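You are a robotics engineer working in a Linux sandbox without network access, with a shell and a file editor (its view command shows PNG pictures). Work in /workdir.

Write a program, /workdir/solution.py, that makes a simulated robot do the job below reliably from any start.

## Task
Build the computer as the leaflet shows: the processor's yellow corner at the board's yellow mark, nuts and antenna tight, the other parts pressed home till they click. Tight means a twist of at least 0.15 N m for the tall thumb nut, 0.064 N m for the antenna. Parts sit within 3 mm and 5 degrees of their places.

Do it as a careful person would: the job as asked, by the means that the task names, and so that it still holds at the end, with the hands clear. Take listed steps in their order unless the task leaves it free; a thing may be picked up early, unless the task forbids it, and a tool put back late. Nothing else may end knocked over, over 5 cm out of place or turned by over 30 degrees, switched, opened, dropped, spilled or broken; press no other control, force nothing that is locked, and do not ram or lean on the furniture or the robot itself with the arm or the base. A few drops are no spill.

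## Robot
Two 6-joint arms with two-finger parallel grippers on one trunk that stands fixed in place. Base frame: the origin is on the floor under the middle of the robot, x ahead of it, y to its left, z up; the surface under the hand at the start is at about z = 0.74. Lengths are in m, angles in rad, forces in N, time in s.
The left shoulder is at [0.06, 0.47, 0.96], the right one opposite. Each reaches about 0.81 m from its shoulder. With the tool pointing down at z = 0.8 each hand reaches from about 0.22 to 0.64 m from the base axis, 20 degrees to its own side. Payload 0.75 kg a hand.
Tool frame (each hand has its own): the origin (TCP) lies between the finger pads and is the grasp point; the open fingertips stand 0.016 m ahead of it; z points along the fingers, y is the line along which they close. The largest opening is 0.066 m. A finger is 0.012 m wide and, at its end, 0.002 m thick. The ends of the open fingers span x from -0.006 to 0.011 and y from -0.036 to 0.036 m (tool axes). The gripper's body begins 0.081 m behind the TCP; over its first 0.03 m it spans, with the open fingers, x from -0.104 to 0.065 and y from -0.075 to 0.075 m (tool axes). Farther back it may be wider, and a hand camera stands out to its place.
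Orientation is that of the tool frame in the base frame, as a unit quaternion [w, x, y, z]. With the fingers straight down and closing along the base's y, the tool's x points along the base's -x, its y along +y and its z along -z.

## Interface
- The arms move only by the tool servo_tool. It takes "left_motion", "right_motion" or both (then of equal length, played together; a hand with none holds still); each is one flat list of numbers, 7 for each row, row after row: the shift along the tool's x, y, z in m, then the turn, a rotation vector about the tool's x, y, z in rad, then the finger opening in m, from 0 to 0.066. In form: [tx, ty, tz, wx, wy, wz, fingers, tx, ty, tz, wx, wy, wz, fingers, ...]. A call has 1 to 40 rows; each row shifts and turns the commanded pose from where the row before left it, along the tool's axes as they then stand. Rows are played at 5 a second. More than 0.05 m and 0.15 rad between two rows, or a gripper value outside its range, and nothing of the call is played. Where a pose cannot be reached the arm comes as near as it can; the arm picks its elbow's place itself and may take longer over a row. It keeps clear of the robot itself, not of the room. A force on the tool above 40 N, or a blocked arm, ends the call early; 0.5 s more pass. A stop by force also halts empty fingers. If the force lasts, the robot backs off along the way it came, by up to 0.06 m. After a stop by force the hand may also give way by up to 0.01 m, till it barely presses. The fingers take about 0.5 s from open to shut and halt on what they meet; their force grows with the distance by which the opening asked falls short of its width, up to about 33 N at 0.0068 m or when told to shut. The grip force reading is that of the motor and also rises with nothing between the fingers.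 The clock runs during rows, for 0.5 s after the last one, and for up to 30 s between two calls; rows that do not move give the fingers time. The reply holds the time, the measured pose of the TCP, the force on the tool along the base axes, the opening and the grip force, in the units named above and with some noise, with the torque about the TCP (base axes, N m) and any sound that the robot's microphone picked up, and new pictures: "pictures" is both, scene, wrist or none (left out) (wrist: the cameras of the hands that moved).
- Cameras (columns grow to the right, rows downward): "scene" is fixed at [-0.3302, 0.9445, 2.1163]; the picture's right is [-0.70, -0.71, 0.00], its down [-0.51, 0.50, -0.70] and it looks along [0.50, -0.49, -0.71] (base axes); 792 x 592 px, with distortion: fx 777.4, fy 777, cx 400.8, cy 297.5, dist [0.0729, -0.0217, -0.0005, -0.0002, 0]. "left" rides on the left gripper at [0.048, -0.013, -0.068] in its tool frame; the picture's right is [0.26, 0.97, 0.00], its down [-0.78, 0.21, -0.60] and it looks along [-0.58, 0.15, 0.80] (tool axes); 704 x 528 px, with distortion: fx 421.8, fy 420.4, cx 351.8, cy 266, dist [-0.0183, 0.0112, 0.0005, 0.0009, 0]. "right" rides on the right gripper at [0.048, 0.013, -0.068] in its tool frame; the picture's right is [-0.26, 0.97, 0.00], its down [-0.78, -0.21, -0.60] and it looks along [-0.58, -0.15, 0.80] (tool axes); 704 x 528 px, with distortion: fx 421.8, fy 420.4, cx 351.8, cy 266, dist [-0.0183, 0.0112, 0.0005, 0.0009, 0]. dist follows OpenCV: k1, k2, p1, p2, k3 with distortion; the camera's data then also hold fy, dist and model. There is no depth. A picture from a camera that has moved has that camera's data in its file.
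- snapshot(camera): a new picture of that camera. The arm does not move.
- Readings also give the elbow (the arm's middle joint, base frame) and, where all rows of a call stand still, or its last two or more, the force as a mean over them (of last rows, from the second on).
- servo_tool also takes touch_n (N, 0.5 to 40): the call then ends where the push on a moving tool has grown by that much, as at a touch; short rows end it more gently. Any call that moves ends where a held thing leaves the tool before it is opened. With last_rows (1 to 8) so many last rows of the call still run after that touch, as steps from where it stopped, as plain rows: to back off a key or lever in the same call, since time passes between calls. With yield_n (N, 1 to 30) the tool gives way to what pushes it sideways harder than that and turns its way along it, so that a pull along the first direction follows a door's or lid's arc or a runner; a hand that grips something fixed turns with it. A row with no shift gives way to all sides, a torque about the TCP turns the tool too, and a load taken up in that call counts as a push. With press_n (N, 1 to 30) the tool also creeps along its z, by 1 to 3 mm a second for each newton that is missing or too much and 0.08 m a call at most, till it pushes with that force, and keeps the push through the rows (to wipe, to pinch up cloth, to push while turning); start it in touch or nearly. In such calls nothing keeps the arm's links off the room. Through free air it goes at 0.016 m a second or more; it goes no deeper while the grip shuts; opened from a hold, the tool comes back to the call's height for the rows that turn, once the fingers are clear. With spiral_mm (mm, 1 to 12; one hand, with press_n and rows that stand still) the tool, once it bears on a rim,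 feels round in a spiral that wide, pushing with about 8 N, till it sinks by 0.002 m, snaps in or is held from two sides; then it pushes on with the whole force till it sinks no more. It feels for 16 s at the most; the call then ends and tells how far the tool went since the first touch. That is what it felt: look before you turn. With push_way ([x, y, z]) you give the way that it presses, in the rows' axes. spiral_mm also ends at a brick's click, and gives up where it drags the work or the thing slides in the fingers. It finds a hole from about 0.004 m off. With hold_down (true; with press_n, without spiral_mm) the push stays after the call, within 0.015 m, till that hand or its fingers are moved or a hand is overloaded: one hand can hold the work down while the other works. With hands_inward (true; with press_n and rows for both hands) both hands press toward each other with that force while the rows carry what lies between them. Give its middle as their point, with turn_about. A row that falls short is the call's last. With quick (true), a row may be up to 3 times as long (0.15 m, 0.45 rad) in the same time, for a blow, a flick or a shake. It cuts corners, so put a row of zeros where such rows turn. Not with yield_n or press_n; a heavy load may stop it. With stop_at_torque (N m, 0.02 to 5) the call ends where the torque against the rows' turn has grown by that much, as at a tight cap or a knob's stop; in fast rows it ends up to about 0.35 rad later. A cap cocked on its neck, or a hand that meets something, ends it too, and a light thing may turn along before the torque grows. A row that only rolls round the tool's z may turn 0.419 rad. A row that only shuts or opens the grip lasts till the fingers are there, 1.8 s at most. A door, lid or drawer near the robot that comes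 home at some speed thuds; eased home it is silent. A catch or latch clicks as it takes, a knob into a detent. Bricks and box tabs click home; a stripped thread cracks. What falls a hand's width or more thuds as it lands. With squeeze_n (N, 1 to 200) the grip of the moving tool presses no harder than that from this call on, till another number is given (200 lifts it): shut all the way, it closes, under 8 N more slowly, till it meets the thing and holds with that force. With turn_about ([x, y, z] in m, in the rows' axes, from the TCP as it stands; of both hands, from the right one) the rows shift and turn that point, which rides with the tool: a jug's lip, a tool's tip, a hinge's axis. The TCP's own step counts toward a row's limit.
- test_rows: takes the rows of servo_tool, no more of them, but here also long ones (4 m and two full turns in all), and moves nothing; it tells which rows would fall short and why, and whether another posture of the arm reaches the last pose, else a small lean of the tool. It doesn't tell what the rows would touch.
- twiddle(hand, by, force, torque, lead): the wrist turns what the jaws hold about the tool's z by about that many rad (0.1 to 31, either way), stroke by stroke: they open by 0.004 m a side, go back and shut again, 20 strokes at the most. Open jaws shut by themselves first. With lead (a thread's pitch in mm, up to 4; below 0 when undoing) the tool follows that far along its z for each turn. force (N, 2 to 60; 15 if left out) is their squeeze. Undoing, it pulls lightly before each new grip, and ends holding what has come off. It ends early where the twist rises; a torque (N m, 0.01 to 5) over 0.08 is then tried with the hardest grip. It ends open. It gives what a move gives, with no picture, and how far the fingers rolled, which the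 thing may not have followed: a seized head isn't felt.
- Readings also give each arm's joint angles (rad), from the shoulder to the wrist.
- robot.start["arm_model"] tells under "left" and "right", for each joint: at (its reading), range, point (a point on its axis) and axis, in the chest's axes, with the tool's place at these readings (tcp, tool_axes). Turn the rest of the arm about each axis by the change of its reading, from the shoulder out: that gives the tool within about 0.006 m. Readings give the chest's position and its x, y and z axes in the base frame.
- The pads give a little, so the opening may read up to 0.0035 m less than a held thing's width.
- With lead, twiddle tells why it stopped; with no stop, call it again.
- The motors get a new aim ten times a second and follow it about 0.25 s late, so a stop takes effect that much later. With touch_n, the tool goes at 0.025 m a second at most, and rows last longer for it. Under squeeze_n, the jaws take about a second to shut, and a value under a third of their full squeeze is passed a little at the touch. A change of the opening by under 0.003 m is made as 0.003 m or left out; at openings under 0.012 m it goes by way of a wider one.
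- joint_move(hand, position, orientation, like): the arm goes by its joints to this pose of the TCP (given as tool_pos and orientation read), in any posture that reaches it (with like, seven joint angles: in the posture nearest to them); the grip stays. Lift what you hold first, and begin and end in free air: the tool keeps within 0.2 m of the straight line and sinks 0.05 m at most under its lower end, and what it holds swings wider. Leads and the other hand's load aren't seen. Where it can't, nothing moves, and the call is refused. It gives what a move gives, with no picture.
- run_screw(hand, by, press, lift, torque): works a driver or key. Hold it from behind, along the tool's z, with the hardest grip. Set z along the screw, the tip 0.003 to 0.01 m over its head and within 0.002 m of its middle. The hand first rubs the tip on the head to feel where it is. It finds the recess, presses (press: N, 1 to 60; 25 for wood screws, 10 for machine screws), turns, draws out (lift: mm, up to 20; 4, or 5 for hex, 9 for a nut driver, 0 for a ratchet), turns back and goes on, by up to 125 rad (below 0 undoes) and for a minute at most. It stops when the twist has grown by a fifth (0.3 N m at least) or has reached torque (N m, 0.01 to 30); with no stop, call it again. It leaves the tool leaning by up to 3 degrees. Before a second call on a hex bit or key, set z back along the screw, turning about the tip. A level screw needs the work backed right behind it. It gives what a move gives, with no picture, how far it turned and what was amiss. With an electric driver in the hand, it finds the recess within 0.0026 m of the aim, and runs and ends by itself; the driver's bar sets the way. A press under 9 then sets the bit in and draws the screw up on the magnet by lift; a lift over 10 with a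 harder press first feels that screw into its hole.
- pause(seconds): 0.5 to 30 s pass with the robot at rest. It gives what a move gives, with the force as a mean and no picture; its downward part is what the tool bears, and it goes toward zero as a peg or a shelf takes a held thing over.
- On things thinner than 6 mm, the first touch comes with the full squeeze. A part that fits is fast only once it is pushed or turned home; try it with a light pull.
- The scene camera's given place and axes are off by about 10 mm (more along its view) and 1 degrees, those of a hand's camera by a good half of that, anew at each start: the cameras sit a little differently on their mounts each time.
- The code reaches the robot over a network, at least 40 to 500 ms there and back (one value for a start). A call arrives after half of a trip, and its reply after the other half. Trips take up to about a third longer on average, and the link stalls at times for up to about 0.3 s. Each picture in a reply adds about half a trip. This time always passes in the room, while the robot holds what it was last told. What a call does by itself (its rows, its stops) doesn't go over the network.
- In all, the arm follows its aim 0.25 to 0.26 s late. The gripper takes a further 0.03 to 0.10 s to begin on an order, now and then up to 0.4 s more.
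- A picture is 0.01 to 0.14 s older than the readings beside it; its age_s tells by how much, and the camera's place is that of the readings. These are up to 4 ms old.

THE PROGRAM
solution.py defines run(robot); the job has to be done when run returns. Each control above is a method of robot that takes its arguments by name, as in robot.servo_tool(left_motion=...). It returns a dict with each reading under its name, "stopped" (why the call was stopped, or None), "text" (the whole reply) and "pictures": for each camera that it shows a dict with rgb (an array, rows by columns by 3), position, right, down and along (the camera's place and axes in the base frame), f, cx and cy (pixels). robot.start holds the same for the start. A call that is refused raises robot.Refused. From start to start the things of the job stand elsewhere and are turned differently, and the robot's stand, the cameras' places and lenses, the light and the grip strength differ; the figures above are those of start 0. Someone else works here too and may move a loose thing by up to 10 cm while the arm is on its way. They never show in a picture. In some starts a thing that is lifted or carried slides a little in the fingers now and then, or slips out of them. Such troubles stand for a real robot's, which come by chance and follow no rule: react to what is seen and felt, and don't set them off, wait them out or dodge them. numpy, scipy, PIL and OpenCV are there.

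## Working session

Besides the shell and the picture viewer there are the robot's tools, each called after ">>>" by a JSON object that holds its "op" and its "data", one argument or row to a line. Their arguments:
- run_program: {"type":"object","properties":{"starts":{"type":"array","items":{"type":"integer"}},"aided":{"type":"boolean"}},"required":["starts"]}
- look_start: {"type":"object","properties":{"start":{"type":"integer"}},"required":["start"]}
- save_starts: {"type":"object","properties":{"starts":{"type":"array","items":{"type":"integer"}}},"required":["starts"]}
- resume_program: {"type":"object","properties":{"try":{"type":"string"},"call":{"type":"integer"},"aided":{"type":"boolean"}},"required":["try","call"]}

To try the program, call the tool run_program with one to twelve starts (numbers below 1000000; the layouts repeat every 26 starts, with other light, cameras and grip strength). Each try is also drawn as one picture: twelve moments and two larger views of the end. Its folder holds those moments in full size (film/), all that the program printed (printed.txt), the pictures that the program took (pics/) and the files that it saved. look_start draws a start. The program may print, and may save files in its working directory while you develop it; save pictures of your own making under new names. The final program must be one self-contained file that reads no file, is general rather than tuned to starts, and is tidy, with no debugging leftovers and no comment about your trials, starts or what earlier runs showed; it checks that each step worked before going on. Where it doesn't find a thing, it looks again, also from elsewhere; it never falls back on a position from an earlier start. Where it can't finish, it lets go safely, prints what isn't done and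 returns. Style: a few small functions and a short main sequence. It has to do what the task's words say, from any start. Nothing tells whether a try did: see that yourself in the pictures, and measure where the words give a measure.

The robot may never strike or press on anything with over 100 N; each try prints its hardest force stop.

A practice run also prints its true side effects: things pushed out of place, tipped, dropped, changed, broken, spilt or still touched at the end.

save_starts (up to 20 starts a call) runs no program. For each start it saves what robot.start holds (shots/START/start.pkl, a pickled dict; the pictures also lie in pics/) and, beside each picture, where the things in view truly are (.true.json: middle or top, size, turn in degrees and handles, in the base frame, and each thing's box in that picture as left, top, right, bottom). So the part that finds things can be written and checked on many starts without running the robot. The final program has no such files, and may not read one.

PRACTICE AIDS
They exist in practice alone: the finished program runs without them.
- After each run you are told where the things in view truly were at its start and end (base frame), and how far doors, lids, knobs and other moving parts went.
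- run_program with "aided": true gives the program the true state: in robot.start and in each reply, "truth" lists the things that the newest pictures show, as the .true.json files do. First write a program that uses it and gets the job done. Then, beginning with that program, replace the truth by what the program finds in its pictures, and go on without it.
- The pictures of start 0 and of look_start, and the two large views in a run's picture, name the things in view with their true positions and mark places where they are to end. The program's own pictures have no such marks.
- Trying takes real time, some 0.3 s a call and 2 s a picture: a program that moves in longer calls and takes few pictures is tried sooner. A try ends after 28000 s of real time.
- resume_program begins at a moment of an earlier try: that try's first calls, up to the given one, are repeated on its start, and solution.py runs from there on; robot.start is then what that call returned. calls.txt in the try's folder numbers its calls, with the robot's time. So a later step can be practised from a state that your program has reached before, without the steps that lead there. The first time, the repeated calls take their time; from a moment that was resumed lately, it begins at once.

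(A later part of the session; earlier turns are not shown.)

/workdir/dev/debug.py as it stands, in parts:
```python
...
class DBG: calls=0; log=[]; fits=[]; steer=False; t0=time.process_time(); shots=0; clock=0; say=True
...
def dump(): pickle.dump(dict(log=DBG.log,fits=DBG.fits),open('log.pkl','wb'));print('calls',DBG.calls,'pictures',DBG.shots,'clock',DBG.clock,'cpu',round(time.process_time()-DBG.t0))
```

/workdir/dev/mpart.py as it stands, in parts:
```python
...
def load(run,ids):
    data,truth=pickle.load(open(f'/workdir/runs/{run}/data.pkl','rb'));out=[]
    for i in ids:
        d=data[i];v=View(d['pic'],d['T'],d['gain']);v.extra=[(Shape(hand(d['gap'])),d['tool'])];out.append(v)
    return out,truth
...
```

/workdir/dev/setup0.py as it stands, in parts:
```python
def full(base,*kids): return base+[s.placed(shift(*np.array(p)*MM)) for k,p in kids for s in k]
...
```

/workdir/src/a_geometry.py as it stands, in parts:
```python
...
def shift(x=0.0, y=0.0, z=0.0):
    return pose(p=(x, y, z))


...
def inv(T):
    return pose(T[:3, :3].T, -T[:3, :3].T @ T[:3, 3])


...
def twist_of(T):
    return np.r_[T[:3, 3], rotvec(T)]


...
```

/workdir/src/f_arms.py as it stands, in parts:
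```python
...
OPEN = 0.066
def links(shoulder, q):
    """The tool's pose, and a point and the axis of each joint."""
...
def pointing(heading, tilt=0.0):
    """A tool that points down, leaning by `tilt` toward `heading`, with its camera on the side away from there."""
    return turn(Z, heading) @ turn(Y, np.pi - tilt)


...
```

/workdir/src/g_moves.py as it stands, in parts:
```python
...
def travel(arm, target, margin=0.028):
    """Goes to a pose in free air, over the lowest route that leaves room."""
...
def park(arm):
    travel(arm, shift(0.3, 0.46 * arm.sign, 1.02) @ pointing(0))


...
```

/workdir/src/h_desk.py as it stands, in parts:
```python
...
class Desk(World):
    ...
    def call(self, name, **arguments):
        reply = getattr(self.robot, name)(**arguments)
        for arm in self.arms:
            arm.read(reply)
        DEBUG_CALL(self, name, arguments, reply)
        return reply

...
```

```bash
cd /workdir && cat dev/make.py dev/debug.py dev/setup0.py dev/x2.py dev/fake.py dev/lib.py
```

```text
"make.py [experiment.py]: writes solution.py from src, the debug hooks and an experiment"
import sys,os
src=''.join(open('/workdir/src/'+f).read() for f in sorted(os.listdir('/workdir/src')) if f.endswith('.py'))
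a=src.index('# ----')
src=src[:a]+open('/workdir/dev/debug.py').read()+src[a:]
for f in sys.argv[1:]: src+='\n'+open(f).read()
src+='''
_run=run
def run(robot):
    try: _run(robot)
    except Exception: print(traceback.format_exc())
    finally: dump()
'''
open('/workdir/solution.py','w').write(src)
import pickle, time, traceback
np.set_printoptions(precision=3, suppress=True, linewidth=200)
def F(x): return x
class DBG: calls=0; log=[]; fits=[]; steer=False; t0=time.process_time(); shots=0; clock=0; say=True
def DEBUG_SAY(*a):
    if DBG.say: print('   .',*[round(float(x),4) if isinstance(x,(float,np.floating)) else x for x in a])
def DEBUG_STEER(arm,e):
    if DBG.steer: print('   steer',(e[:3]*1e3).round(1),(e[3:]/DEG).round(1),((arm.q-getattr(arm,'q0',arm.q))*1e3).round(),(arm.lag*1e3).round());arm.q0=arm.q
def DEBUG_CALL(desk,name,args,reply):
    DBG.calls+=1;DBG.clock=reply.get('clock');DBG.shots+=len(reply.get('pictures') or {})
    known=('clock','left_','right_','left joints','right joints','chest')
    extra=[l for l in reply['text'].split('\n') if l and not l.startswith(known)]
    if extra or reply['stopped']: print('  !',DBG.calls,name,{k:v for k,v in args.items() if 'motion' not in k},reply['stopped'],extra)
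    DBG.log.append(dict(n=DBG.calls,name=name,args=args,r={k:v for k,v in reply.items() if k!='pictures'},q=[a.q for a in desk.arms],lag=[a.lag for a in desk.arms],err=[a.errors for a in desk.arms]))
def DEBUG(view,scene,body,share,count,u):
    if not hasattr(view,'n'): view.n=DBG.calls
    DEBUG_SAY('fit',view.n,view.camera.name,body.name,round(share,2),count,'u',round(norm(u),1),(twist_of(inv(body.pose())@scene[0][1])/np.repeat([MM,DEG],3)).round(1))
    DBG.fits.append(dict(n=view.n,cam=view.camera.name,name=body.name,T=view.T,B=scene[0][1],share=share,count=count))
    if getattr(DBG,'draw',True):
        im=np.clip(view.rgb[...,::-1],0,255).astype(np.uint8).copy();e=Edges(view,scene,5,1500)
        if e.count:
            px,_=e.flow(view,inv(view.T)@scene[0][1]);d,g=e.match(view,px,2.5)
            for p,dd,gg in zip(px,d,g): cv2.circle(im,tuple(int(v) for v in np.round(p*16)),12,(0,255,255) if gg>.4 and abs(dd)<.8 else (255,0,255) if gg>.4 else (0,0,255),-1,cv2.LINE_AA,4)
        cv2.putText(im,f'{view.n} {view.camera.name} {body.name} {share:.2f} {count}',(4,520),0,.6,(0,255,0),2)
        cv2.imwrite(f'f{view.n:04d}_{len(DBG.fits):03d}_{body.name.replace(" ","_")}.jpg',im,[1,88])
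def dump(): pickle.dump(dict(log=DBG.log,fits=DBG.fits),open('log.pkl','wb'));print('calls',DBG.calls,'pictures',DBG.shots,'clock',DBG.clock,'cpu',round(time.process_time()-DBG.t0))
def full(base,*kids): return base+[s.placed(shift(*np.array(p)*MM)) for k,p in kids for s in k]
def setup(robot,arms=(0,1)):
    desk=Desk(robot)
    truth=robot.start['truth'];truth=truth['things'] if isinstance(truth,dict) else truth
    for arm in desk.arms:
        desk.fit(desk.view(arm.camera,robot.start),arm)
        park(arm);arm.fingers(0.025);desk.fit(desk.view(arm.camera),arm);arm.fingers(OPEN)
    v=desk.view(desk.overhead)
    S={'processor':full(pedestal(),(processor(),(0,0,16))),'cooler':cooler(),'cooler fan':fan(),'tall thumb nut':nut(),'purple heat sink':heat_sink(),
    'memory':full(memory_rack(),*[(memory(c),(0,y,5)) for c,y in((RED,-57),(WHITE,-19),(RED,19),(WHITE,57))]),'drive':full(drive_rack(),(drive(),(0,24,4)),(drive(),(0,-24,4))),
    'flash antenna':full(holder(),(flash(),(0,30,4)),(antenna(),(0,-30,15))),'card':full(card_rack(),(graphics_card(),(26,0,5)),(sound_card(),(-36,0,5)))}
    B=Body(desk,'board',board());B.put(desk.top,spot(v,B.shape,np.arange(-45,46,15)*DEG,[])[0][1],planar(25,6));desk.fit(v,B,least=.2)
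    things={'board':B}
    for n,s in S.items():
        ts=[t for t in truth if (t['name']==n if n in('cooler',) else any(w in t['name'] for w in n.split()) if n=='flash antenna' else n in t['name'])]
        for i,g in enumerate([[t] for t in ts] if 'nut' in n else [ts]):
            b=Body(desk,n,s);b.put(desk.top,on_table(*np.mean([t['centre'] for t in g],0)[:2],(g[0]['yaw']+90)*DEG)@shift(.011*(n=='card')),planar(4,2));things[n+'2'*i]=b
    for k in arms:
        arm=desk.arms[k]
        for h,e,d,r in ((160,60,.33,0),(110,70,.25,40),(190,45,.25,-30),(140,80,.2,-40)):
            T=viewpoint(arm,apply(B.pose(),(-.08,arm.sign*.04-.02,.015)),direction(h*DEG*arm.sign,e*DEG),d,r*DEG)
            if arm.reaches(T) and Clearance(arm)(arm.angles(T))>.03: travel(arm,T);w=desk.view(arm.camera);desk.fit(w,B)
        print(arm.name,arm.errors/DEG,np.sqrt(np.diag(desk.cov)[arm.slots])/DEG,B.pose()[:3,3],yaw_of(B.pose())/DEG)
        park(arm)
    return desk,things
def st(tag,arm,r=None): print(tag,'t',DBG.clock,'p',(arm.pose()[:3,3]*1e3).round(1),'dq',((arm.q-getattr(arm,'q1',arm.q))*1e3).round(),'F',arm.force,'gap',round(arm.gap*1e3,1));arm.q1=arm.q
def run(robot):
    DBG.draw=False
    desk,S=setup(robot);L,R=desk.arms;B=S['board'];DBG.say=False
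    for y in (.3,.15,0,-.05):
        for z in (.8,.95):
          for h in (0,np.pi):
            T=shift(.3,y,z)@pointing(h*.8);C=links(L.shoulder,L.q+L.lag)[0]
            rows=[*twist_of(inv(C)@T),.066]+[*(T[:3,:3].T@(-.015*X)),0,0,0,.066]*14
            r=robot.test_rows(left_motion=[float(v) for v in rows]);print(y,z,round(h),r['text'][:150].replace('\n',' '))
    DBG.steer=True
    for k in range(6):
        T=shift(.36+.015*k,.08+.02*(k%3),.86)@pointing(.1*k,.1*(k%3))
        travel(L,shift(z=.04)@T);L.glide(T);print('target',k);L.steer(T,(0,0,.03),.4*MM)
    DBG.steer=False
    P=B.pose()@shift(-.125,-.02,.0193)
    T=P@pointing(0,.35)@shift(z=-.0176)
    travel(L,shift(z=.04)@T);L.glide(shift(z=.012)@T);st('over',L);print('expected',T[:3,3])
    L.glide(shift(z=-.025)@L.pose(),.003,touch_n=5);st('touch',L)
    L.play(rest=3);st('rest',L)
    down=[float(v) for v in L.pose()[:3,:3].T@-Z]
    L.play(rest=15,press_n=12,push_way=down);st('press',L)
    L.play(rest=3);st('rest',L)
    L.play(rest=10,press_n=12,push_way=down,hold_down=True);st('press hold',L)
    L.play(rest=3);st('rest',L)
    rows=[float(v) for v in [*(L.pose()[:3,:3].T@(-.006*X)),0,0,0,.066]*10]
    desk.call('servo_tool',left_motion=rows,press_n=12,push_way=down);st('drag',L)
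    for k in range(3): L.glide(shift(z=.02)@L.pose());st('lift',L)
    B.loosen(planar(30,5));travel(L,viewpoint(L,apply(B.pose(),(-.1,0,.015)),direction(2.6,1.1),.25));a=B.pose();print(desk.fit(desk.view(L.camera),B),twist_of(inv(a)@B.pose()))
    park(L)
"a crude stand-in robot for syntax checks: perfect kinematics, start pictures"
import sys,pickle,runpy,os,json,numpy as np
sys.path.insert(0,'/workdir/dev');import kin
n=sys.argv[1] if len(sys.argv)>1 else 0
class Rob:
    Refused=RuntimeError
    def __init__(s):
        s.start=pickle.load(open(f'/workdir/shots/{n}/start.pkl','rb'));s.start['truth']=json.load(open(f'/workdir/shots/{n}/pics/000_scene.true.json'))['things'];s.r=dict(s.start);s.T={k:kin.reading(s.r,k) for k in('left','right')}
    def servo_tool(s,**k):
        for side in s.T:
            for row in np.reshape(k.get(side+'_motion',[]),(-1,7)):
                assert np.linalg.norm(row[:3])<=.05 and np.linalg.norm(row[3:6])<=.15,row
                s.T[side]=s.T[side]@kin.pose(kin.rot(row[3:6]),row[:3]);s.r[side+'_finger_gap']=row[6]
            q=kin.ik(side,s.T[side])*([-1,1,1,-1,1,-1] if side=='left' else 1);s.r[side+'_joint angles']=np.insert(q,2,0);s.r[side+'_tool_pos']=s.T[side][:3,3]
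        return dict(s.r)
    def test_rows(s,**k): return dict(text='')
    def __getattr__(s,n): return lambda **k: dict(s.r)
os.makedirs('/tmp/w',exist_ok=True);os.chdir('/tmp/w');runpy.run_path('/workdir/solution.py')['run'](Rob())
import os,sys,pickle,time
SRC='/workdir/src/'
def source(*names): return ''.join(open(SRC+f).read() for f in sorted(os.listdir(SRC)) if f.endswith('.py') and (not names or f[0] in names))
def F(x): return x
def DEBUG(*a): pass
exec(source('a','b','c','d','e'))
np.set_printoptions(precision=3,suppress=True,linewidth=170)
def camT(j):
    R=np.array([j['right'],j['down'],j['along']]).T;U,_,V=np.linalg.svd(R);return pose(U@V,j['position'])
def toolT(r,side):
    q=r[side+'_orientation'];return pose(Rotation.from_quat([*q[1:],q[0]]).as_matrix(),r[side+'_tool_pos'])
def overlay(view,scene,idx,scale=2,crop=None):
    im=cv2.resize(np.clip(view.rgb[...,::-1],0,255).astype(np.uint8),None,fx=scale,fy=scale,interpolation=cv2.INTER_CUBIC)
    for i in idx:
        e=Edges(view,[scene[i]]+scene[:i]+scene[i+1:],4,3000)
        if not e.count: continue
        px,_=e.flow(view,inv(view.T)@scene[i][1]);d,g=e.match(view,px,2.5)
        for p,dd,gg in zip(px,d,g):
            c=(0,255,255) if gg>.4 and abs(dd)<.6 else (255,0,255) if gg>.4 else (0,0,255)
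            cv2.circle(im,tuple(np.round(((p+.5)*scale-.5)*16).astype(int)),14,c,-1,cv2.LINE_AA,4)
    if crop is not None: im=im[int(crop[1]*scale):int(crop[3]*scale),int(crop[0]*scale):int(crop[2]*scale)]
    return im
def tile(ims,cols,out='/workdir/dev/s.png'):
    H=max(i.shape[0] for i in ims);W=max(i.shape[1] for i in ims);S=np.zeros((H*((len(ims)+cols-1)//cols),W*cols,3),np.uint8)
    for k,i in enumerate(ims): S[k//cols*H:k//cols*H+i.shape[0],k%cols*W:k%cols*W+i.shape[1]]=i
    cv2.imwrite(out,S)
def bundle(build,P,obs,iters=6,sig=None,reach=(4,3,2.5,2,1.5,1.5),fixed=()):
    """build(P)->list of shapes; obs: list of dict(view, T=[pose per shape or None], extra=[(shape,T)], free=[6xk]) ; poses refined too"""
    ks=[k for k in P if k not in fixed];P0=dict(P)
    for it in range(iters):
        sh=build(P);dE=[]
        for k in ks:
            Q=dict(P);Q[k]+=0.01;dE.append([(b.edges-a.edges)/0.01 for a,b in zip(sh,build(Q))])
        s=np.array([(sig or {}).get(k,2.0) for k in ks]);H=np.diag(1/s**2);g=-np.array([P[k]-P0[k] for k in ks])/s**2;back=[];tot=[]
        rc=reach[min(it,len(reach)-1)]
        for o in obs:
            v=o['view'];idx=[i for i,T in enumerate(o['T']) if T is not None]
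            scene=[(sh[i],o['T'][i]) for i in idx]+o.get('extra',[])
            Jp=[];Jx=[];d=[];w=[];fr=o['free'](o)
            for n,i in enumerate(idx):
                e=Edges(v,[scene[n]]+scene[:n]+scene[n+1:],3,2500)
                if not e.count: continue
                px,fl=e.flow(v,inv(v.T)@o['T'][i]);dd,gg=e.match(v,px,rc)
                Jp.append(np.array([np.sum(fl[:,:3]*(D[i][e.ids,0]*(1-e.along[:,None])+D[i][e.ids,1]*e.along[:,None]),1) for D in dE]).T);Jx.append(fl@fr[i]);d.append(dd);w.append(gg/(1+(dd/(.45*rc))**2)**2)
            if not d: continue
            Jp,Jx,d,w=map(np.concatenate,(Jp,Jx,d,w));A=Jx.T@(Jx*w[:,None])+np.eye(Jx.shape[1]);B=Jx.T@(Jp*w[:,None]);c=Jx.T@(w*d)
            H+=Jp.T@(Jp*w[:,None])-B.T@np.linalg.solve(A,B);g+=Jp.T@(w*d)-B.T@np.linalg.solve(A,c);back.append((o,idx,fr,A,B,c));o['q']=round(float(np.mean(w)),2);tot.append(o['q'])
        dp=np.linalg.solve(H,g)
        for k,x in zip(ks,dp): P[k]+=x
        for o,idx,fr,A,B,c in back:
            u=np.linalg.solve(A,c-B@dp)
            for i in idx: o['T'][i]=moved(o['T'][i],fr[i]@u)
    sd=np.sqrt(np.diag(np.linalg.inv(H)));print('q',tot)
    print(' '.join(f'{k}={P[k]:.2f}'+(f'(±{x:.1f})' if x>.15 else '') for k,x in zip(ks,sd)))
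    return P
def masked_views(L):
    M={}
    for side in ('left','right'):
        ims=[l['r']['pictures'][side] for l in L if l['side']==side]
        if not ims: continue
        m=np.percentile([View(p,np.eye(4)).rgb.max(2) for p in ims],75,axis=0)<85
        M[side]=cv2.dilate(m.astype(np.uint8),np.ones((9,9)))>0
    out=[]
    for l in L:
        p=l['r']['pictures'][l['side']];v=View(p,camT(p));v.side=l['side'];v.l=l
        def inside(px,margin=4,v=v,m=M[l['side']]):
            ok=View.inside(v,px,margin);q=np.clip(np.round(px).astype(int),0,v.size-1);return ok&~m[q[...,1],q[...,0]]
        v.inside=inside;out.append(v)
    return out
```

View /workdir/start0/pics/000_scene.png

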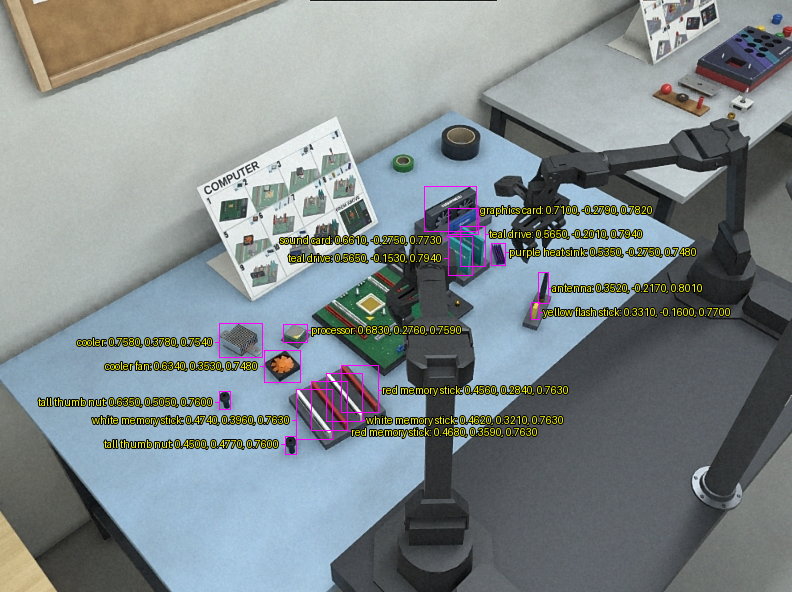

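```bash
cd /workdir && ls runs runs/012 | head -50; cat dev/lay.py dev/plan_plot.py dev/x3.py; python3 - <<'E'
import pickle,numpy as np,json
np.set_printoptions(precision=3,suppress=True,linewidth=200)
L=pickle.load(open('dev/lay.pkl','rb'))
print(type(L)); print(L[0] )
print(json.dumps(json.load(open('shots/3/pics/000_scene.true.json')))[:2500])
E
```

```text
runs:
002_start1
004_start0
005_start0
006_start0
007_start0
008_start3
009_start3
010_start3
011_start3
012_start3
exec(open('/workdir/dev/mpart.py').read())
F=lambda x:x
import json
out={}
for s in range(26):
    st=pickle.load(open(f'shots/{s}/start.pkl','rb'));p=st['pictures']['scene']
    truth=json.load(open(f'shots/{s}/pics/000_scene.true.json'));truth=truth['things'] if isinstance(truth,dict) else truth
    W=World();cam=Body(W,'scene');cam.put(None,camT(p),spread(np.array([10,10,20]),1));v=View(p,camT(p),1.0,cam)
    px=np.stack(np.meshgrid(*[np.arange(4,n,8) for n in v.size]),-1).reshape(-1,2);x,y,_=v.ground(px,0).T
    c=v.rgb[px[:,1],px[:,0]][(x>.2)&(x<.8)&(abs(y)<.65)];c=c[c.sum(1)>.7*np.percentile(c.sum(1),85)];v.rgb*=np.float32(np.array(TABLE)/np.median(c,0))
    names=[t['name'] for t in truth]
    if len(names)<16: print(s,'missing',16-len(names))
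    L={};mem=sorted([t for t in truth if 'memory' in t['name']],key=lambda t:t['centre'][1])
    G={'memory':(memory_rack()+sum([at(memory(RED if 'red' in t['name'] else WHITE),0,y*19,5) for t,y in zip(mem,(-3,-1,1,3))],[]),tpose(truth,'memory')),
    'drive':(drive_rack()+at(drive(),0,24,4)+at(drive(),0,-24,4),tpose(truth,'teal drive')),'fan':(fan(),tpose(truth,'cooler fan')),
    'holder':(holder()+at(flash(),0,30,4)+at(antenna(),0,-30,15),tpose(truth,'flash stick','antenna')),'cooler':(cooler(),tpose(truth,'cooler')),
    'cards':(card_rack()+at(graphics_card(),26,0,5)+at(sound_card(),-36,0,5),tpose(truth,'card')@shift(.0112,0,0)),
    'proc':(pedestal()+at(processor(),0,0,16),tpose(truth,'processor')),'sink':(heat_sink(),tpose(truth,'heat sink'))}
    for i,t in enumerate(t for t in truth if 'nut' in t['name']): G[f'nut{i}']=(nut(),on_table(*t['centre'][:2],0))
    bs={}
    for k,(sol,T) in G.items(): bs[k]=Body(W,k,sol);bs[k].put(None,T,planar(1,.6));L[k]=T
    q=[round(W.fit(v,b),2) for b in bs.values()]
    B=Body(W,'board',board());v.T=cam.pose();B.put(None,spot(v,B.shape,np.arange(-45,46,15)*DEG,[])[0][1],planar(25,6));qb=W.fit(v,B,least=.2)
    L['board']=B.pose();out[s]=L
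    print(s,B.pose()[:2,3],round(yaw_of(B.pose())/DEG),round(qb,2),''.join(t['name'][0] for t in mem),*q)
pickle.dump(out,open('dev/lay.pkl','wb'))
exec(open('/workdir/dev/mpart.py').read())
F=lambda x:x
LAY=pickle.load(open('/workdir/dev/lay.pkl','rb'))
SH={k:Shape(f()) for k,f in dict(memory=memory_rack,drive=drive_rack,fan=fan,holder=holder,cooler=cooler,cards=card_rack,proc=pedestal,sink=heat_sink,nut0=nut,nut1=nut,board=board).items()}
def plot(L,label='',extra=(),s=300):
    im=np.full((int(.75*s),int(1.2*s),3),255,np.uint8);P=lambda p:np.int32(np.c_[(.66-p[:,1])*s,(.88-p[:,0])*s]*16)
    for y in (.47,-.47): cv2.circle(im,tuple(P(np.array([[.06,y]]))[0]),int(.58*s*16),(200,200,200),1,cv2.LINE_AA,4)
    for k,T,c in [(k,T,(0,0,0)) for k,T in L.items()]+list(extra):
        lo,hi=SH[k].low,SH[k].high;cv2.polylines(im,[P(apply(T,[(lo[0],lo[1],0),(hi[0],lo[1],0),(hi[0],hi[1],0),(lo[0],hi[1],0)]))],True,c,1,cv2.LINE_AA,4)
        if k=='board':
            for p in P(apply(T,[(.046,0,0),(-.046,0,0),(-.14,-.155,0)])): cv2.circle(im,tuple(p),30,c,-1,cv2.LINE_AA,4)
    cv2.putText(im,str(label),(2,12),0,.45,(0,0,255),1);im[-1]=im[:,-1]=0;return im
if __name__=='__main__': tile([plot(L,s) for s,L in LAY.items()],5)
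def tau(arm,r):
    T=arm.pose();R=T[:3,:3];return arm.rates(arm.q+arm.errors).T@np.r_[R.T@r[arm.name+'_ft_force'],R.T@r[arm.name+'_torque']]
def run(robot):
    DBG.draw=False
    desk,S=setup(robot,(0,));L,R=desk.arms;B=S['board'];DBG.say=False
    d=np.array([1,1,1,1,-1,1]);end=np.where(d>0,LAG[1],LAG[0])
    for k,(back,n,rest) in enumerate([(10,1,1),(10,2,1),(10,4,1),(20,2,1),(5,2,1),(10,2,3),(20,4,1)]):
        T=shift(.36+.012*k,.08+.02*(k%3),.86)@pointing(.1*k,.1*(k%3))
        travel(L,shift(z=.02)@T);print('target',k,back,n,rest)
        for i in range(5):
            T=shift(*np.random.default_rng(i).normal(size=3)*.0007)@T
            g=L.angles(T)+end;b=g-d*(LAG[1]-LAG[0]+back*1e-3*np.array([.5,1,1,1,1,1]))
            L.play([b,b,*np.linspace(b,g,n+1)[1:]],rest=rest)
            print('  ',((apply(T,(0,0,.03))-apply(L.pose(),(0,0,.03)))*1e3).round(1),((L.angles(T)-L.q)*1e3).round(1))
    def grip(lean): return B.pose()@shift(-.09,-.021,.0208+.0035*np.sin(lean))@pointing(-np.pi/2,lean)@shift(-.0036,0,-.0176)
    T=grip(.5);print(L.angles(T));L.fingers(.025)
    travel(L,shift(z=.04)@T);L.glide(shift(z=.01)@T);L.steer(T);st('at',L);r=L.fingers(0,pictures='wrist');st('shut',L)
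    base=L.q+L.lag
    def go(aim,**k):
        r=L.play(np.linspace(L.q+L.lag,aim,4)[1:],rest=4,**k);L.lag=aim-L.q;return r
    base=base+[0,.02,0,0,0,0];r0=go(base);
    for j in range(6):
        o=[]
        for s in (1,-1):
            r=go(base+np.eye(6)[j]*s*(.012 if j==0 else .02));o.append((tau(L,r),L.lag))
        print(j,'dtau',(o[0][0]-o[1][0]).round(2),'dlag',((o[0][1]-o[1][1])*1e3).round(1),'kp',round((o[0][0]-o[1][0])[j]/(o[0][1]-o[1][1])[j],1))
    go(base-[0,.02,0,0,0,0]);st('free',L);T=L.pose()
    for k in range(1,7):
        aim=L.angles(shift(-.03*k)@T)+[0,-.008,0,0,0,0];r=L.play(np.linspace(L.q+L.lag,aim,9)[1:],rest=2);L.lag=aim-L.q;st('pull',L);print('    ',(L.lag*1e3).round(),tau(L,r).round(1),r['left_torque'])
    a=B.pose();B.local=shift(*(L.pose()-T)[:2,3])@B.local;go(L.q);L.fingers(.025)
    L.glide(shift(z=.05)@L.pose());L.fingers(OPEN)
    B.loosen(planar(10,8));travel(L,viewpoint(L,apply(B.pose(),(-.05,0,.015)),direction(2.,1.2),.25));print(desk.fit(desk.view(L.camera),B),twist_of(inv(a)@B.pose()))
    park(L)
<class 'dict'>
{'memory': array([[ 0.988,  0.156,  0.   ,  0.465],
       [-0.156,  0.988,  0.   ,  0.34 ],
       [ 0.   ,  0.   ,  1.   ,  0.74 ],
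       [ 0.   ,  0.   ,  0.   ,  1.   ]]), 'drive': array([[ 1.   ,  0.   ,  0.   ,  0.565],
       [ 0.   ,  1.   ,  0.   , -0.177],
       [ 0.   ,  0.   ,  1.   ,  0.74 ],
       [ 0.   ,  0.   ,  0.   ,  1.   ]]), 'fan': array([[ 0.998,  0.07 ,  0.   ,  0.634],
       [-0.07 ,  0.998,  0.   ,  0.353],
       [ 0.   ,  0.   ,  1.   ,  0.74 ],
       [ 0.   ,  0.   ,  0.   ,  1.   ]]), 'holder': array([[ 0.934, -0.358,  0.   ,  0.342],
       [ 0.358,  0.934,  0.   , -0.189],
       [ 0.   ,  0.   ,  1.   ,  0.74 ],
       [ 0.   ,  0.   ,  0.   ,  1.   ]]), 'cooler': array([[ 0.978, -0.208,  0.   ,  0.758],
       [ 0.208,  0.978,  0.   ,  0.378],
       [ 0.   ,  0.   ,  1.   ,  0.74 ],
       [ 0.   ,  0.   ,  0.   ,  1.   ]]), 'cards': array([[ 0.996,  0.087,  0.   ,  0.697],
       [-0.087,  0.996,  0.   , -0.278],
       [ 0.   ,  0.   ,  1.   ,  0.74 ],
       [ 0.   ,  0.   ,  0.   ,  1.   ]]), 'proc': array([[ 0.966, -0.259,  0.   ,  0.683],
       [ 0.259,  0.966,  0.   ,  0.276],
       [ 0.   ,  0.   ,  1.   ,  0.74 ],
       [ 0.   ,  0.   ,  0.   ,  1.   ]]), 'sink': array([[ 0.788,  0.616,  0.   ,  0.535],
       [-0.616,  0.788,  0.   , -0.275],
       [ 0.   ,  0.   ,  1.   ,  0.74 ],
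       [ 0.   ,  0.   ,  0.   ,  1.   ]]), 'nut0': array([[1.   , 0.   , 0.   , 0.635],
       [0.   , 1.   , 0.   , 0.505],
       [0.   , 0.   , 1.   , 0.74 ],
       [0.   , 0.   , 0.   , 1.   ]]), 'nut1': array([[1.   , 0.   , 0.   , 0.45 ],
       [0.   , 1.   , 0.   , 0.477],
       [0.   , 0.   , 1.   , 0.74 ],
       [0.   , 0.   , 0.   , 1.   ]]), 'board': array([[ 1.   ,  0.007,  0.   ,  0.626],
       [-0.007,  1.   ,  0.   ,  0.09 ],
       [ 0.   ,  0.   ,  1.   ,  0.74 ],
       [ 0.   ,  0.   ,  0.   ,  1.   ]])}
{"time_s": 0.0, "things": [{"name": "processor", "centre": [0.555, 0.218, 0.759], "size": [0.04, 0.04, 0.006], "yaw": -108.0, "tilt": 0, "foot_top_z": [0.756, 0.762], "box": [333, 390, 362, 417]}, {"name": "cooler", "centre": [0.77, 0.279, 0.754], "size": [0.056, 0.112, 0.028], "yaw": -56.0, "tilt": 0, "foot_top_z": [0.74, 0.768], "box": [205, 367, 264, 403]}, {"name": "tall thumb nut", "centre": [0.589, 0.304, 0.76], "size": [0.021, 0.021, 0.04], "yaw": -99.0, "tilt": 0, "foot_top_z": [0.74, 0.78], "box": [300, 421, 313, 439]}, {"name": "tall thumb nut", "centre": [0.542, 0.294, 0.76], "size": [0.021, 0.021, 0.04], "yaw": -79.0, "tilt": 0, "foot_top_z": [0.74, 0.78], "box": [326, 426, 338, 446]}, {"name": "cooler fan", "centre": [0.704, 0.435, 0.748], "size": [0.056, 0.056, 0.016], "yaw": -96.0, "tilt": 0, "foot_top_z": [0.74, 0.756], "box": [192, 445, 238, 489]}, {"name": "red memory stick", "centre": [0.408, 0.284, 0.763], "size": [0.007, 0.133, 0.036], "yaw": -80.0, "tilt": 0, "foot_top_z": [0.745, 0.781], "box": [364, 447, 437, 476]}, {"name": "white memory stick", "centre": [0.401, 0.322, 0.763], "size": [0.007, 0.133, 0.036], "yaw": -80.0, "tilt": 0, "foot_top_z": [0.745, 0.781], "box": [357, 466, 431, 495]}, {"name": "white memory stick",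 "centre": [0.415, 0.247, 0.763], "size": [0.007, 0.133, 0.036], "yaw": -80.0, "tilt": 0, "foot_top_z": [0.745, 0.781], "box": [371, 429, 442, 457]}, {"name": "red memory stick", "centre": [0.421, 0.209, 0.763], "size": [0.007, 0.133, 0.036], "yaw": -80.0, "tilt": 0, "foot_top_z": [0.745, 0.781], "box": [378, 411, 448, 438]}, {"name": "graphics card", "centre": [0.658, -0.27, 0.782], "size": [0.16, 0.027, 0.075], "yaw": -77.0, "tilt": 0, "foot_top_z": [0.745, 0.82], "box": [399, 177, 427, 245]}, {"name": "sound card", "centre": [0.61, -0.281, 0.773], "size": [0.1, 0.008, 0.056], "yaw": -77.0, "tilt": 0, "foot_top_z": [0.745, 0.801], "box": [430, 196, 440, 238]}, {"name": "teal drive", "centre": [0.497, -0.225, 0.794], "size": [0.008, 0.07, 0.1], "yaw": -96.0, "tilt": 0, "foot_top_z": [0.744, 0.844], "box": [455, 223, 488, 265]}, {"name": "teal drive", "centre": [0.492, -0.272, 0.794], "size": [0.008, 0.07, 0.1], "yaw": -96.0, "tilt": 0, "foot_top_z": [0.744, 0.844], "box": [467, 209, 499, 251]}, {"name": "purple heat sink", "centre": [0.511, -0.366, 0.748], "size": [0.022, 0.062, 0.016], "yaw": -80.0, "tilt": 0, "foot_top_z": [0.74, 0.756], "box": [477, 209, 503, 226]}, {"name": "yellow flash stick", "centre": [0.3ls: cannot access 'runs/012': No such file or directory
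```

```bash
cd /workdir && python3 dev/plan_plot.py && python3 - <<'E'
import pickle,numpy as np
L=pickle.load(open('dev/lay.pkl','rb'))
ks=['board','proc','cooler','fan','nut0','nut1','memory','drive','cards','sink','holder']
print('  ',*[f'{k:>14}' for k in ks])
for s,l in L.items():
    print(f'{s:2}',*[f'{l[k][0,3]*1e3:4.0f},{l[k][1,3]*1e3:4.0f},{np.degrees(np.arctan2(l[k][1,0],l[k][0,0])):4.0f}' for k in ks])
E
```

```text
            board           proc         cooler            fan           nut0           nut1         memory          drive          cards           sink         holder
 0  626,  90,  -0  683, 276,  15  758, 378,  12  634, 353,  -4  635, 505,   0  450, 477,   0  465, 340,  -9  565,-177,   0  697,-278,  -5  535,-275, -38  342,-188,  21
 1  576, 144,  -0  682, 311, -12  678, 437,   0  643, 566, -16  570, 554,   0  396, 415,   0  519, 393,   6  506,-144,   0  657,-209,  -4  544,-268,  24  366,-181, -27
 2  626,  90,  -0  622, 287,  17  738, 363,   6  745, 471,  31  508, 501,   0  632, 463,   0  466, 345,  10  542,-181,  -4  690,-273, -11  554,-337, -33  324,-111,  -5
 3  575,  40,  -0  555, 218, -18  770, 279,  34  704, 435,  -6  589, 304,   0  542, 294,   0  411, 266,  10  494,-248,  -6  645,-273,  13  511,-366,  10  328,-169,  25
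 4  576,  91,  -0  715, 221, -34  694, 385,  -7  633, 469,   1  432, 464,   0  568, 468,   0  510, 331,   8  505,-190,   0  640,-248, -10  441,-315, -12  347,-162,   0
 5  575,  43,   0  622, 237,  -8  645, 319,  -8  693, 409, -11  558, 421,   0  463, 436,   0  472, 288,  -6  488,-246,  -2  651,-282,  24  486,-335,  11  388,-220,  20
 6  575,  41,  -0  645, 212, -18  605, 324,  -6  594, 478, -10  641, 413,   0  490, 410,   0  424, 294,   5  522,-246,  18  657,-310,  -4  476,-349,  -2  396,-220,  32
 7  576,  90,  -0  682, 282,  18  711, 370,  -8  728, 488,  25  496, 416,   0  436, 479,   0  506, 301,   0  494,-195,  -7  660,-271,  27  479,-323,  -7  400,-254, -11
 8  576, 143,  -0  741, 291, -18  693, 421, -20  639, 513,   1  526, 441,   0  578, 414,   0  362, 370,  12  526,-146,  11  678,-200,  16  385,-180,   9  352, -88, -14
 9  625,  93,   0  730, 291,   2  789, 381,  12  679, 480,  12  484, 494,   0  460, 424,   0  563, 327,  -1  548,-182,  -6  684,-265,   6  558,-299,  -7  360,-184,  17
10  575, 140,  -0  688, 318, -18  614, 419,  17  655, 540,  21  586, 553,   0  507, 526,   0  432, 398,  -1  490,-134,  -2  623,-219,   3  486,-270,  12  310, -57, -14
11  576,  40,  -0  573, 242,  -2  609, 324,  13  703, 437,  -2  467, 442,   0  499, 392,   0  450, 279,  -1  516,-248,   6  669,-328,  -1  397,-284,  -1  365,-188,   0
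12  575,  93,   0  588, 275, -14  762, 348,  35  687, 505, -29  643, 406,   0  557, 491,   0  432, 326,  23  512,-197,  11  666,-235, -14  509,-292,  15  386,-214, -21
13  626,  44,   0  685, 243, -21  732, 330, -11  776, 436,  -5  631, 393,   0  610, 302,   0  500, 284,   4  546,-254,   9  694,-324,  -5  491,-362,  20  370,-156, -31
14  575,  43,   0  625, 292,   2  733, 331,   1  652, 438,  17  582, 396,   0  446, 402,   0  462, 276, -12  512,-253, -17  671,-295,  19  493,-388, -21  336,-126, -15
15  626,  40,  -0  649, 233, -23  674, 324,  -8  743, 438,  32  508, 450,   0  510, 407,   0  516, 265,   3  585,-246,  11  720,-276,   4  450,-284, -11  359,-210,  16
16  576, 143,  -0  714, 256,  22  696, 418, -16  692, 537,  36  445, 539,   0  379, 414,   0  491, 373,   3  498,-130,  -4  651,-223,  -2  429,-245, -31  331,-114, -37
17  576,  91,  -0  567, 310, -23  770, 352,  15  659, 387,   7  495, 499,   0  601, 446,   0  376, 332,  26  524,-156,   0  647,-257,   1  378,-304, -35  310,-118,  23
18  626,  93,  -0  662, 287,  -5  718, 366,   1  743, 471,  -3  640, 497,   0  625, 448,   0  497, 324, -11  546,-178,   4  685,-228,  -7  442,-197,  21  358,-140, -19
19  576, 140,  -0  607, 332, -21  661, 440,  -4  641, 554,  16  447, 550,   0  499, 495,   0  450, 351,   1  505,-117,   4  640,-233,   4  516,-226, -21  344,-141, -15
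20  576,  90,  -0  631, 266,  -4  771, 284, -17  751, 480, -24  632, 364,   0  629, 417,   0  436, 307,   5  496,-191,   7  639,-215,   2  519,-328,   5  338,-104, -30
21  576,  90,  -0  665, 266,   6  674, 372,   7  639, 462,  37  559, 486,   0  505, 489,   0  484, 322,  -9  520,-186,   4  662,-204,   3  497,-306,  28  382,-246,  17
22  575, 144,  -0  710, 331, -18  663, 423,   3  747, 512, -27  574, 395,   0  558, 442,   0  420, 369,   2  519,-147,  -9  669,-174, -15  457,-258, -13  320, -87, -15
23  626,  41,  -0  645, 254, -17  646, 342,  -2  750, 356,   4  663, 450,   0  541, 410,   0  456, 289,  11  549,-259,   2  742,-311,   1  433,-245,  -9  334,-146,  17
24  888,-556,   0  666, 312,  -8  777, 396,  34  717, 536,  30  621, 488,   0  569, 545,   0  509, 394,   5  499,-134,   0  622,-234,   2  382,-240, -29  271, -42,  38
25  575, 143,  -0  721, 279,   9  711, 415,   9  712, 507,  -9  627, 500,   0  408, 510,   0  517, 368,  -9  512,-143,   8  660,-226,  18  392,-167, -33  303, -82,  14
```

View /workdir/dev/s.png

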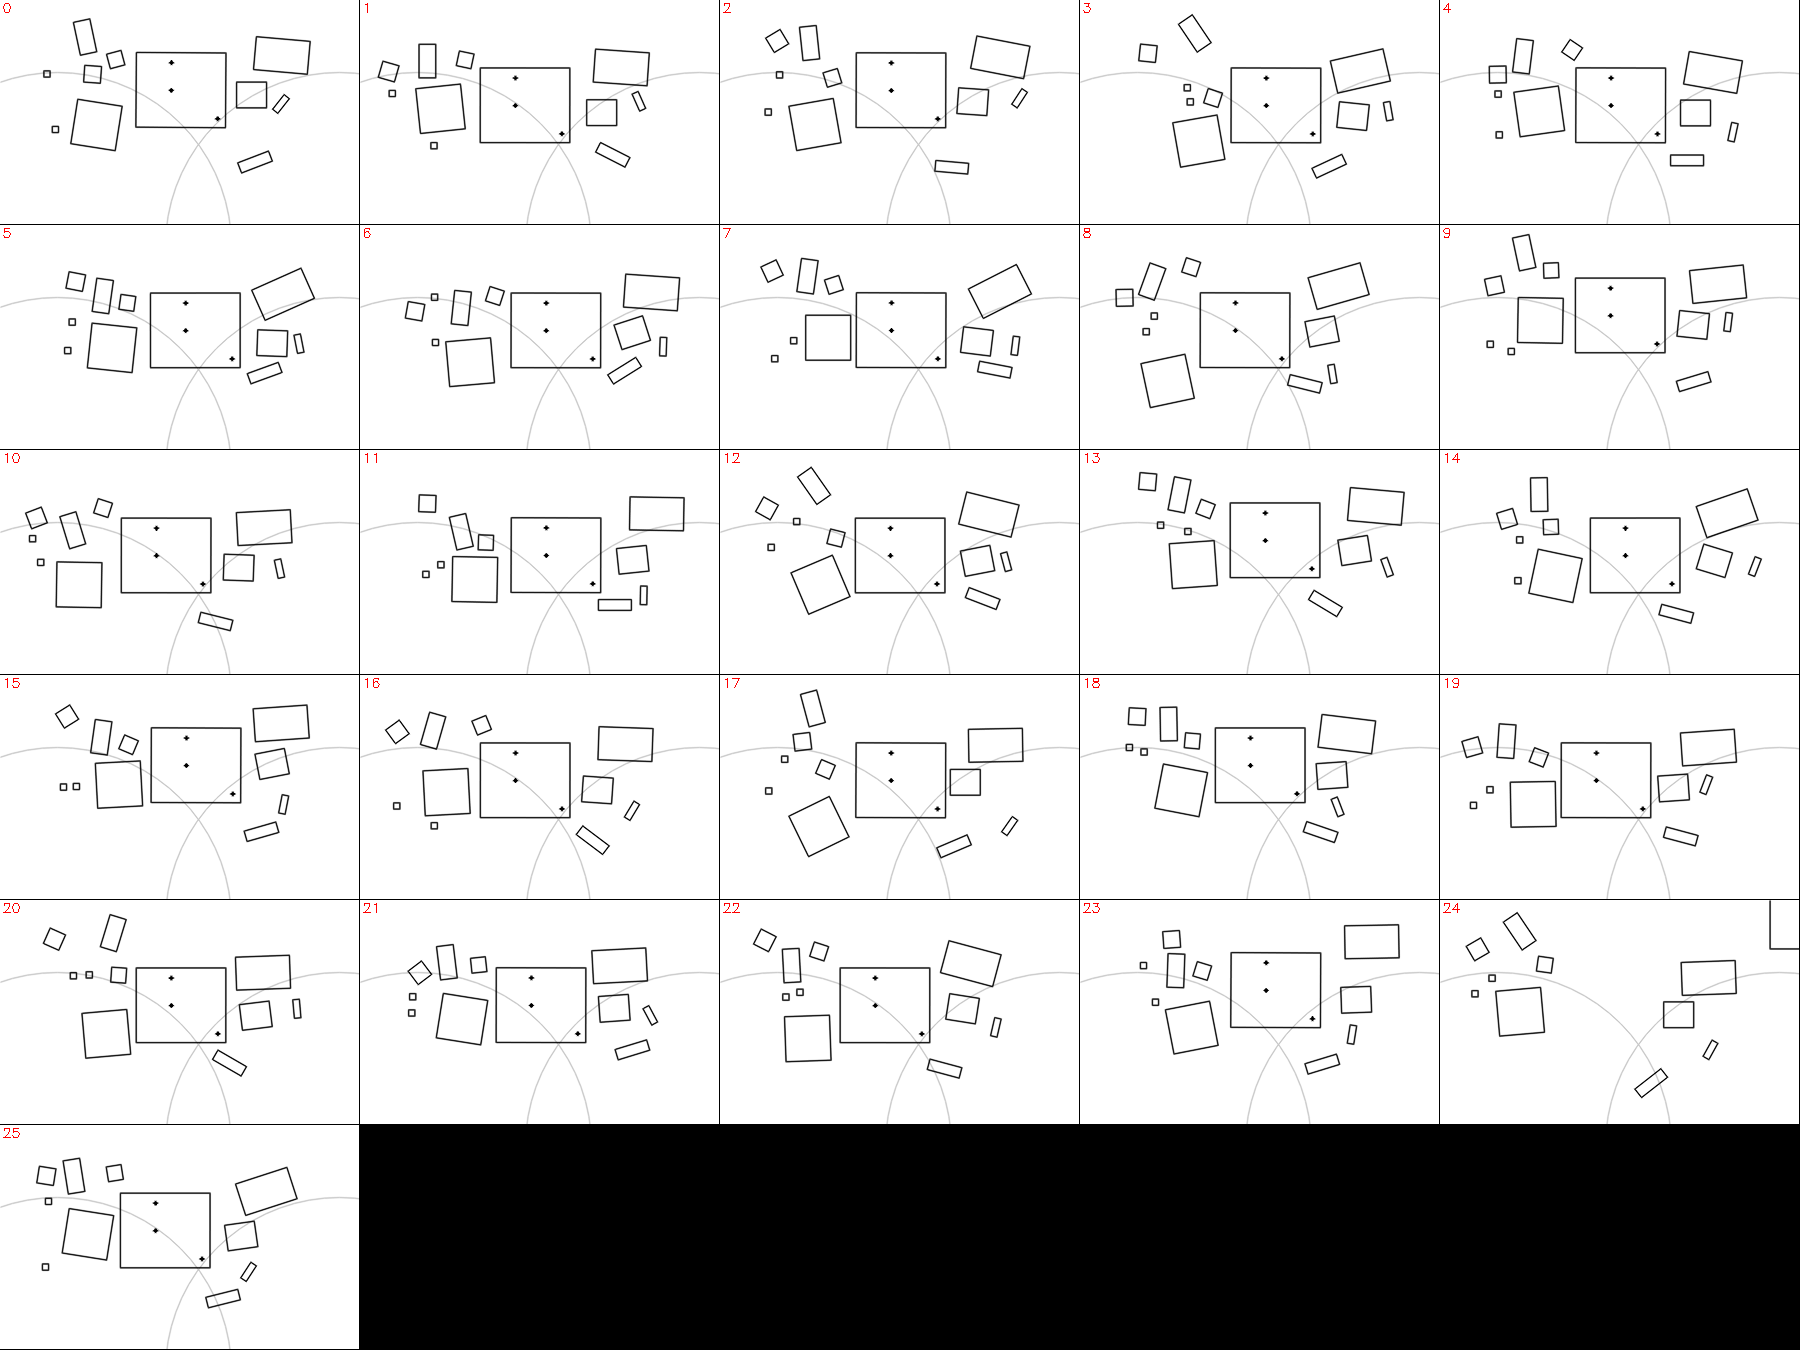

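```bash
cd /workdir && cat > dev/x4.py <<'E'
def run(robot):
    DBG.draw=False;DBG.say=False
    desk=Desk(robot);L,R=desk.arms;park(R)
    T=shift(.38,.10,.87)@pointing(0,0.1);travel(L,T)
    print(L.q);out=[]
    aim=L.q+L.lag
    def go(new,tag,rest=0):
        nonlocal aim
        step=twist_of(inv(links(L.shoulder,aim)[0])@links(L.shoulder,new)[0]);aim=new
        r=desk.call('servo_tool',left_motion=[float(v) for v in (*step,OPEN)]+[0,0,0,0,0,0,OPEN]*rest)
        out.append((tag,aim.copy(),L.q.copy(),r['left_joint angles'],r['left_tool_pos'],r['left_orientation'],r['left_ft_force'],r['left_torque'],r['clock']))
    for k in range(6): go(aim,'still')
    for j in range(6):
        s=[.001,.003,.002,.001,.001,.001][j]
        for d in [1]*14+[-1]*22+[1]*8: go(aim+np.eye(6)[j]*s*d,j)
    pickle.dump(out,open('out.pkl','wb'))
E
python3 dev/make.py dev/x4.py && python3 dev/fake.py 3 | tail -3
```

```text
[-0.89   0.534  1.458  0.084  1.09  -0.926]
calls 272 pictures 816 clock 0.0 cpu 0
```

>>> {"op": "run_program", "data": {
  "starts": [6]
}}

```text
start 6: the program ran to its end; ended at 210 s after 272 calls; force stops 0; side effects: none; picture: runs/013_start6/film.png
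truly, at the start (base frame, m): processor middle [0.645, 0.212, 0.759], turned -108.0 degrees; cooler middle [0.605, 0.324, 0.754], turned -96.0 degrees; tall thumb nut middle [0.641, 0.413, 0.76], turned -113.0 degrees; tall thumb nut middle [0.49, 0.41, 0.76], turned -116.0 degrees; cooler fan middle [0.594, 0.478, 0.748], turned -100.0 degrees; red memory stick middle [0.422, 0.313, 0.763], turned -85.0 degrees; white memory stick middle [0.419, 0.351, 0.763], turned -85.0 degrees; white memory stick middle [0.426, 0.276, 0.763], turned -85.0 degrees; red memory stick middle [0.429, 0.238, 0.763], turned -85.0 degrees; graphics card middle [0.67, -0.311, 0.782], turned -94.0 degrees; sound card middle [0.621, -0.308, 0.773], turned -94.0 degrees; teal drive middle [0.515, -0.223, 0.794], turned -72.0 degrees; teal drive middle [0.53, -0.269, 0.794], turned -72.0 degrees; purple heat sink middle [0.476, -0.349, 0.748], turned -92.0 degrees; yellow flash stick middle [0.38, -0.195, 0.77], turned -58.0 degrees; antenna middle [0.412, -0.246, 0.801], turned -58.0 degrees
truly, at the end (base frame, m): processor middle [0.645, 0.212, 0.759], turned -108.0 degrees; cooler middle [0.605, 0.324, 0.754], turned -96.0 degrees; tall thumb nut middle [0.641, 0.413, 0.76], turned -113.0 degrees; tall thumb nut middle [0.49, 0.41, 0.76], turned -116.0 degrees; cooler fan middle [0.594, 0.478, 0.748], turned -100.0 degrees; red memory stick middle [0.422, 0.313, 0.763], turned -85.0 degrees; white memory stick middle [0.419, 0.351, 0.763], turned -85.0 degrees; white memory stick middle [0.426, 0.276, 0.763], turned -85.0 degrees; red memory stick middle [0.429, 0.238, 0.763], turned -85.0 degrees; graphics card middle [0.67, -0.311, 0.782], turned -94.0 degrees; sound card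 middle [0.621, -0.308, 0.773], turned -94.0 degrees; teal drive middle [0.515, -0.223, 0.794], turned -72.0 degrees; teal drive middle [0.53, -0.269, 0.794], turned -72.0 degrees; purple heat sink middle [0.476, -0.349, 0.748], turned -92.0 degrees; yellow flash stick middle [0.38, -0.195, 0.77], turned -58.0 degrees; antenna middle [0.412, -0.246, 0.801], turned -58.0 degrees
[-0.89   0.531  1.465  0.093  1.091 -0.93 ]
calls 272 pictures 0 clock 210.0 cpu 1
```

```bash
cd /workdir && cat dev/plot.py; ls runs/013_start6; head -5 runs/013_start6/calls.txt; python3 - <<'E'
import pickle,numpy as np,cv2
o=pickle.load(open('runs/013_start6/out.pkl','rb'))
A=np.array([x[1] for x in o]);Q=np.array([x[2] for x in o])
print(o[3][3:])
W=1700;H=170;im=np.full((6*H,W,3),255,np.uint8)
for j in range(6):
    a=(A[:,j]-A[0,j])*1e3;q=(Q[:,j]-A[0,j])*1e3;lo=min(a.min(),q.min())-1;hi=max(a.max(),q.max())+1
    for v,c in((a,(0,0,0)),(q,(0,0,255))):
        cv2.polylines(im,[np.int32(np.c_[np.arange(len(v))*(W-10)/len(v)+5,j*H+H-5-(v-lo)/(hi-lo)*(H-10)])],False,c,1,cv2.LINE_AA)
    cv2.putText(im,f'j{j} {lo:.0f}..{hi:.0f}',(2,j*H+14),0,.5,(0,0,0),1);im[j*H]=128
cv2.imwrite('dev/s.png',im)
E
```

```text
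import cv2,numpy as np
def plot(panels,out='/workdir/dev/s.png',W=1300,H=150):
    S=np.full((H*len(panels),W,3),255,np.uint8);cols=[(0,0,0),(0,0,255),(255,0,0),(0,150,0),(200,0,200)]
    for k,ys in enumerate(panels):
        lo=min(np.min(y) for y in ys);hi=max(np.max(y) for y in ys)+1e-9
        f=lambda y:k*H+H-8-(np.asarray(y)-lo)/(hi-lo)*(H-16)
        cv2.line(S,(0,int(f(0))),(W,int(f(0))),(200,200,200)) if lo<0<hi else 0
        for y,c in zip(ys,cols):
            cv2.polylines(S,[(np.c_[np.linspace(45,W-5,len(y)),f(y)]*16).astype(np.int32)],False,c,1,cv2.LINE_AA,4)
        cv2.putText(S,'%.3g'%hi,(0,k*H+14),0,.4,(0,0,0));cv2.putText(S,'%.3g'%lo,(0,k*H+H-5),0,.4,(0,0,0));cv2.line(S,(0,k*H),(W,k*H),(90,90,90))
    cv2.imwrite(out,S)
calls.txt
film
film.png
log.pkl
out.pkl
pics
printed.txt
solution.py
1 2.8 s servo_tool
2 4.4 s servo_tool
3 5.2 s servo_tool
4 5.9 s servo_tool
5 6.7 s servo_tool
([0.89, 0.532, 0.0, 1.463, -0.094, 1.089, 0.93], [0.3805, 0.1005, 0.8667], [0.051, 0.0, 0.999, 0.003], [-5.3, 8.1, 1.8], [0.18, 0.24, 0.03], 7.4)
```

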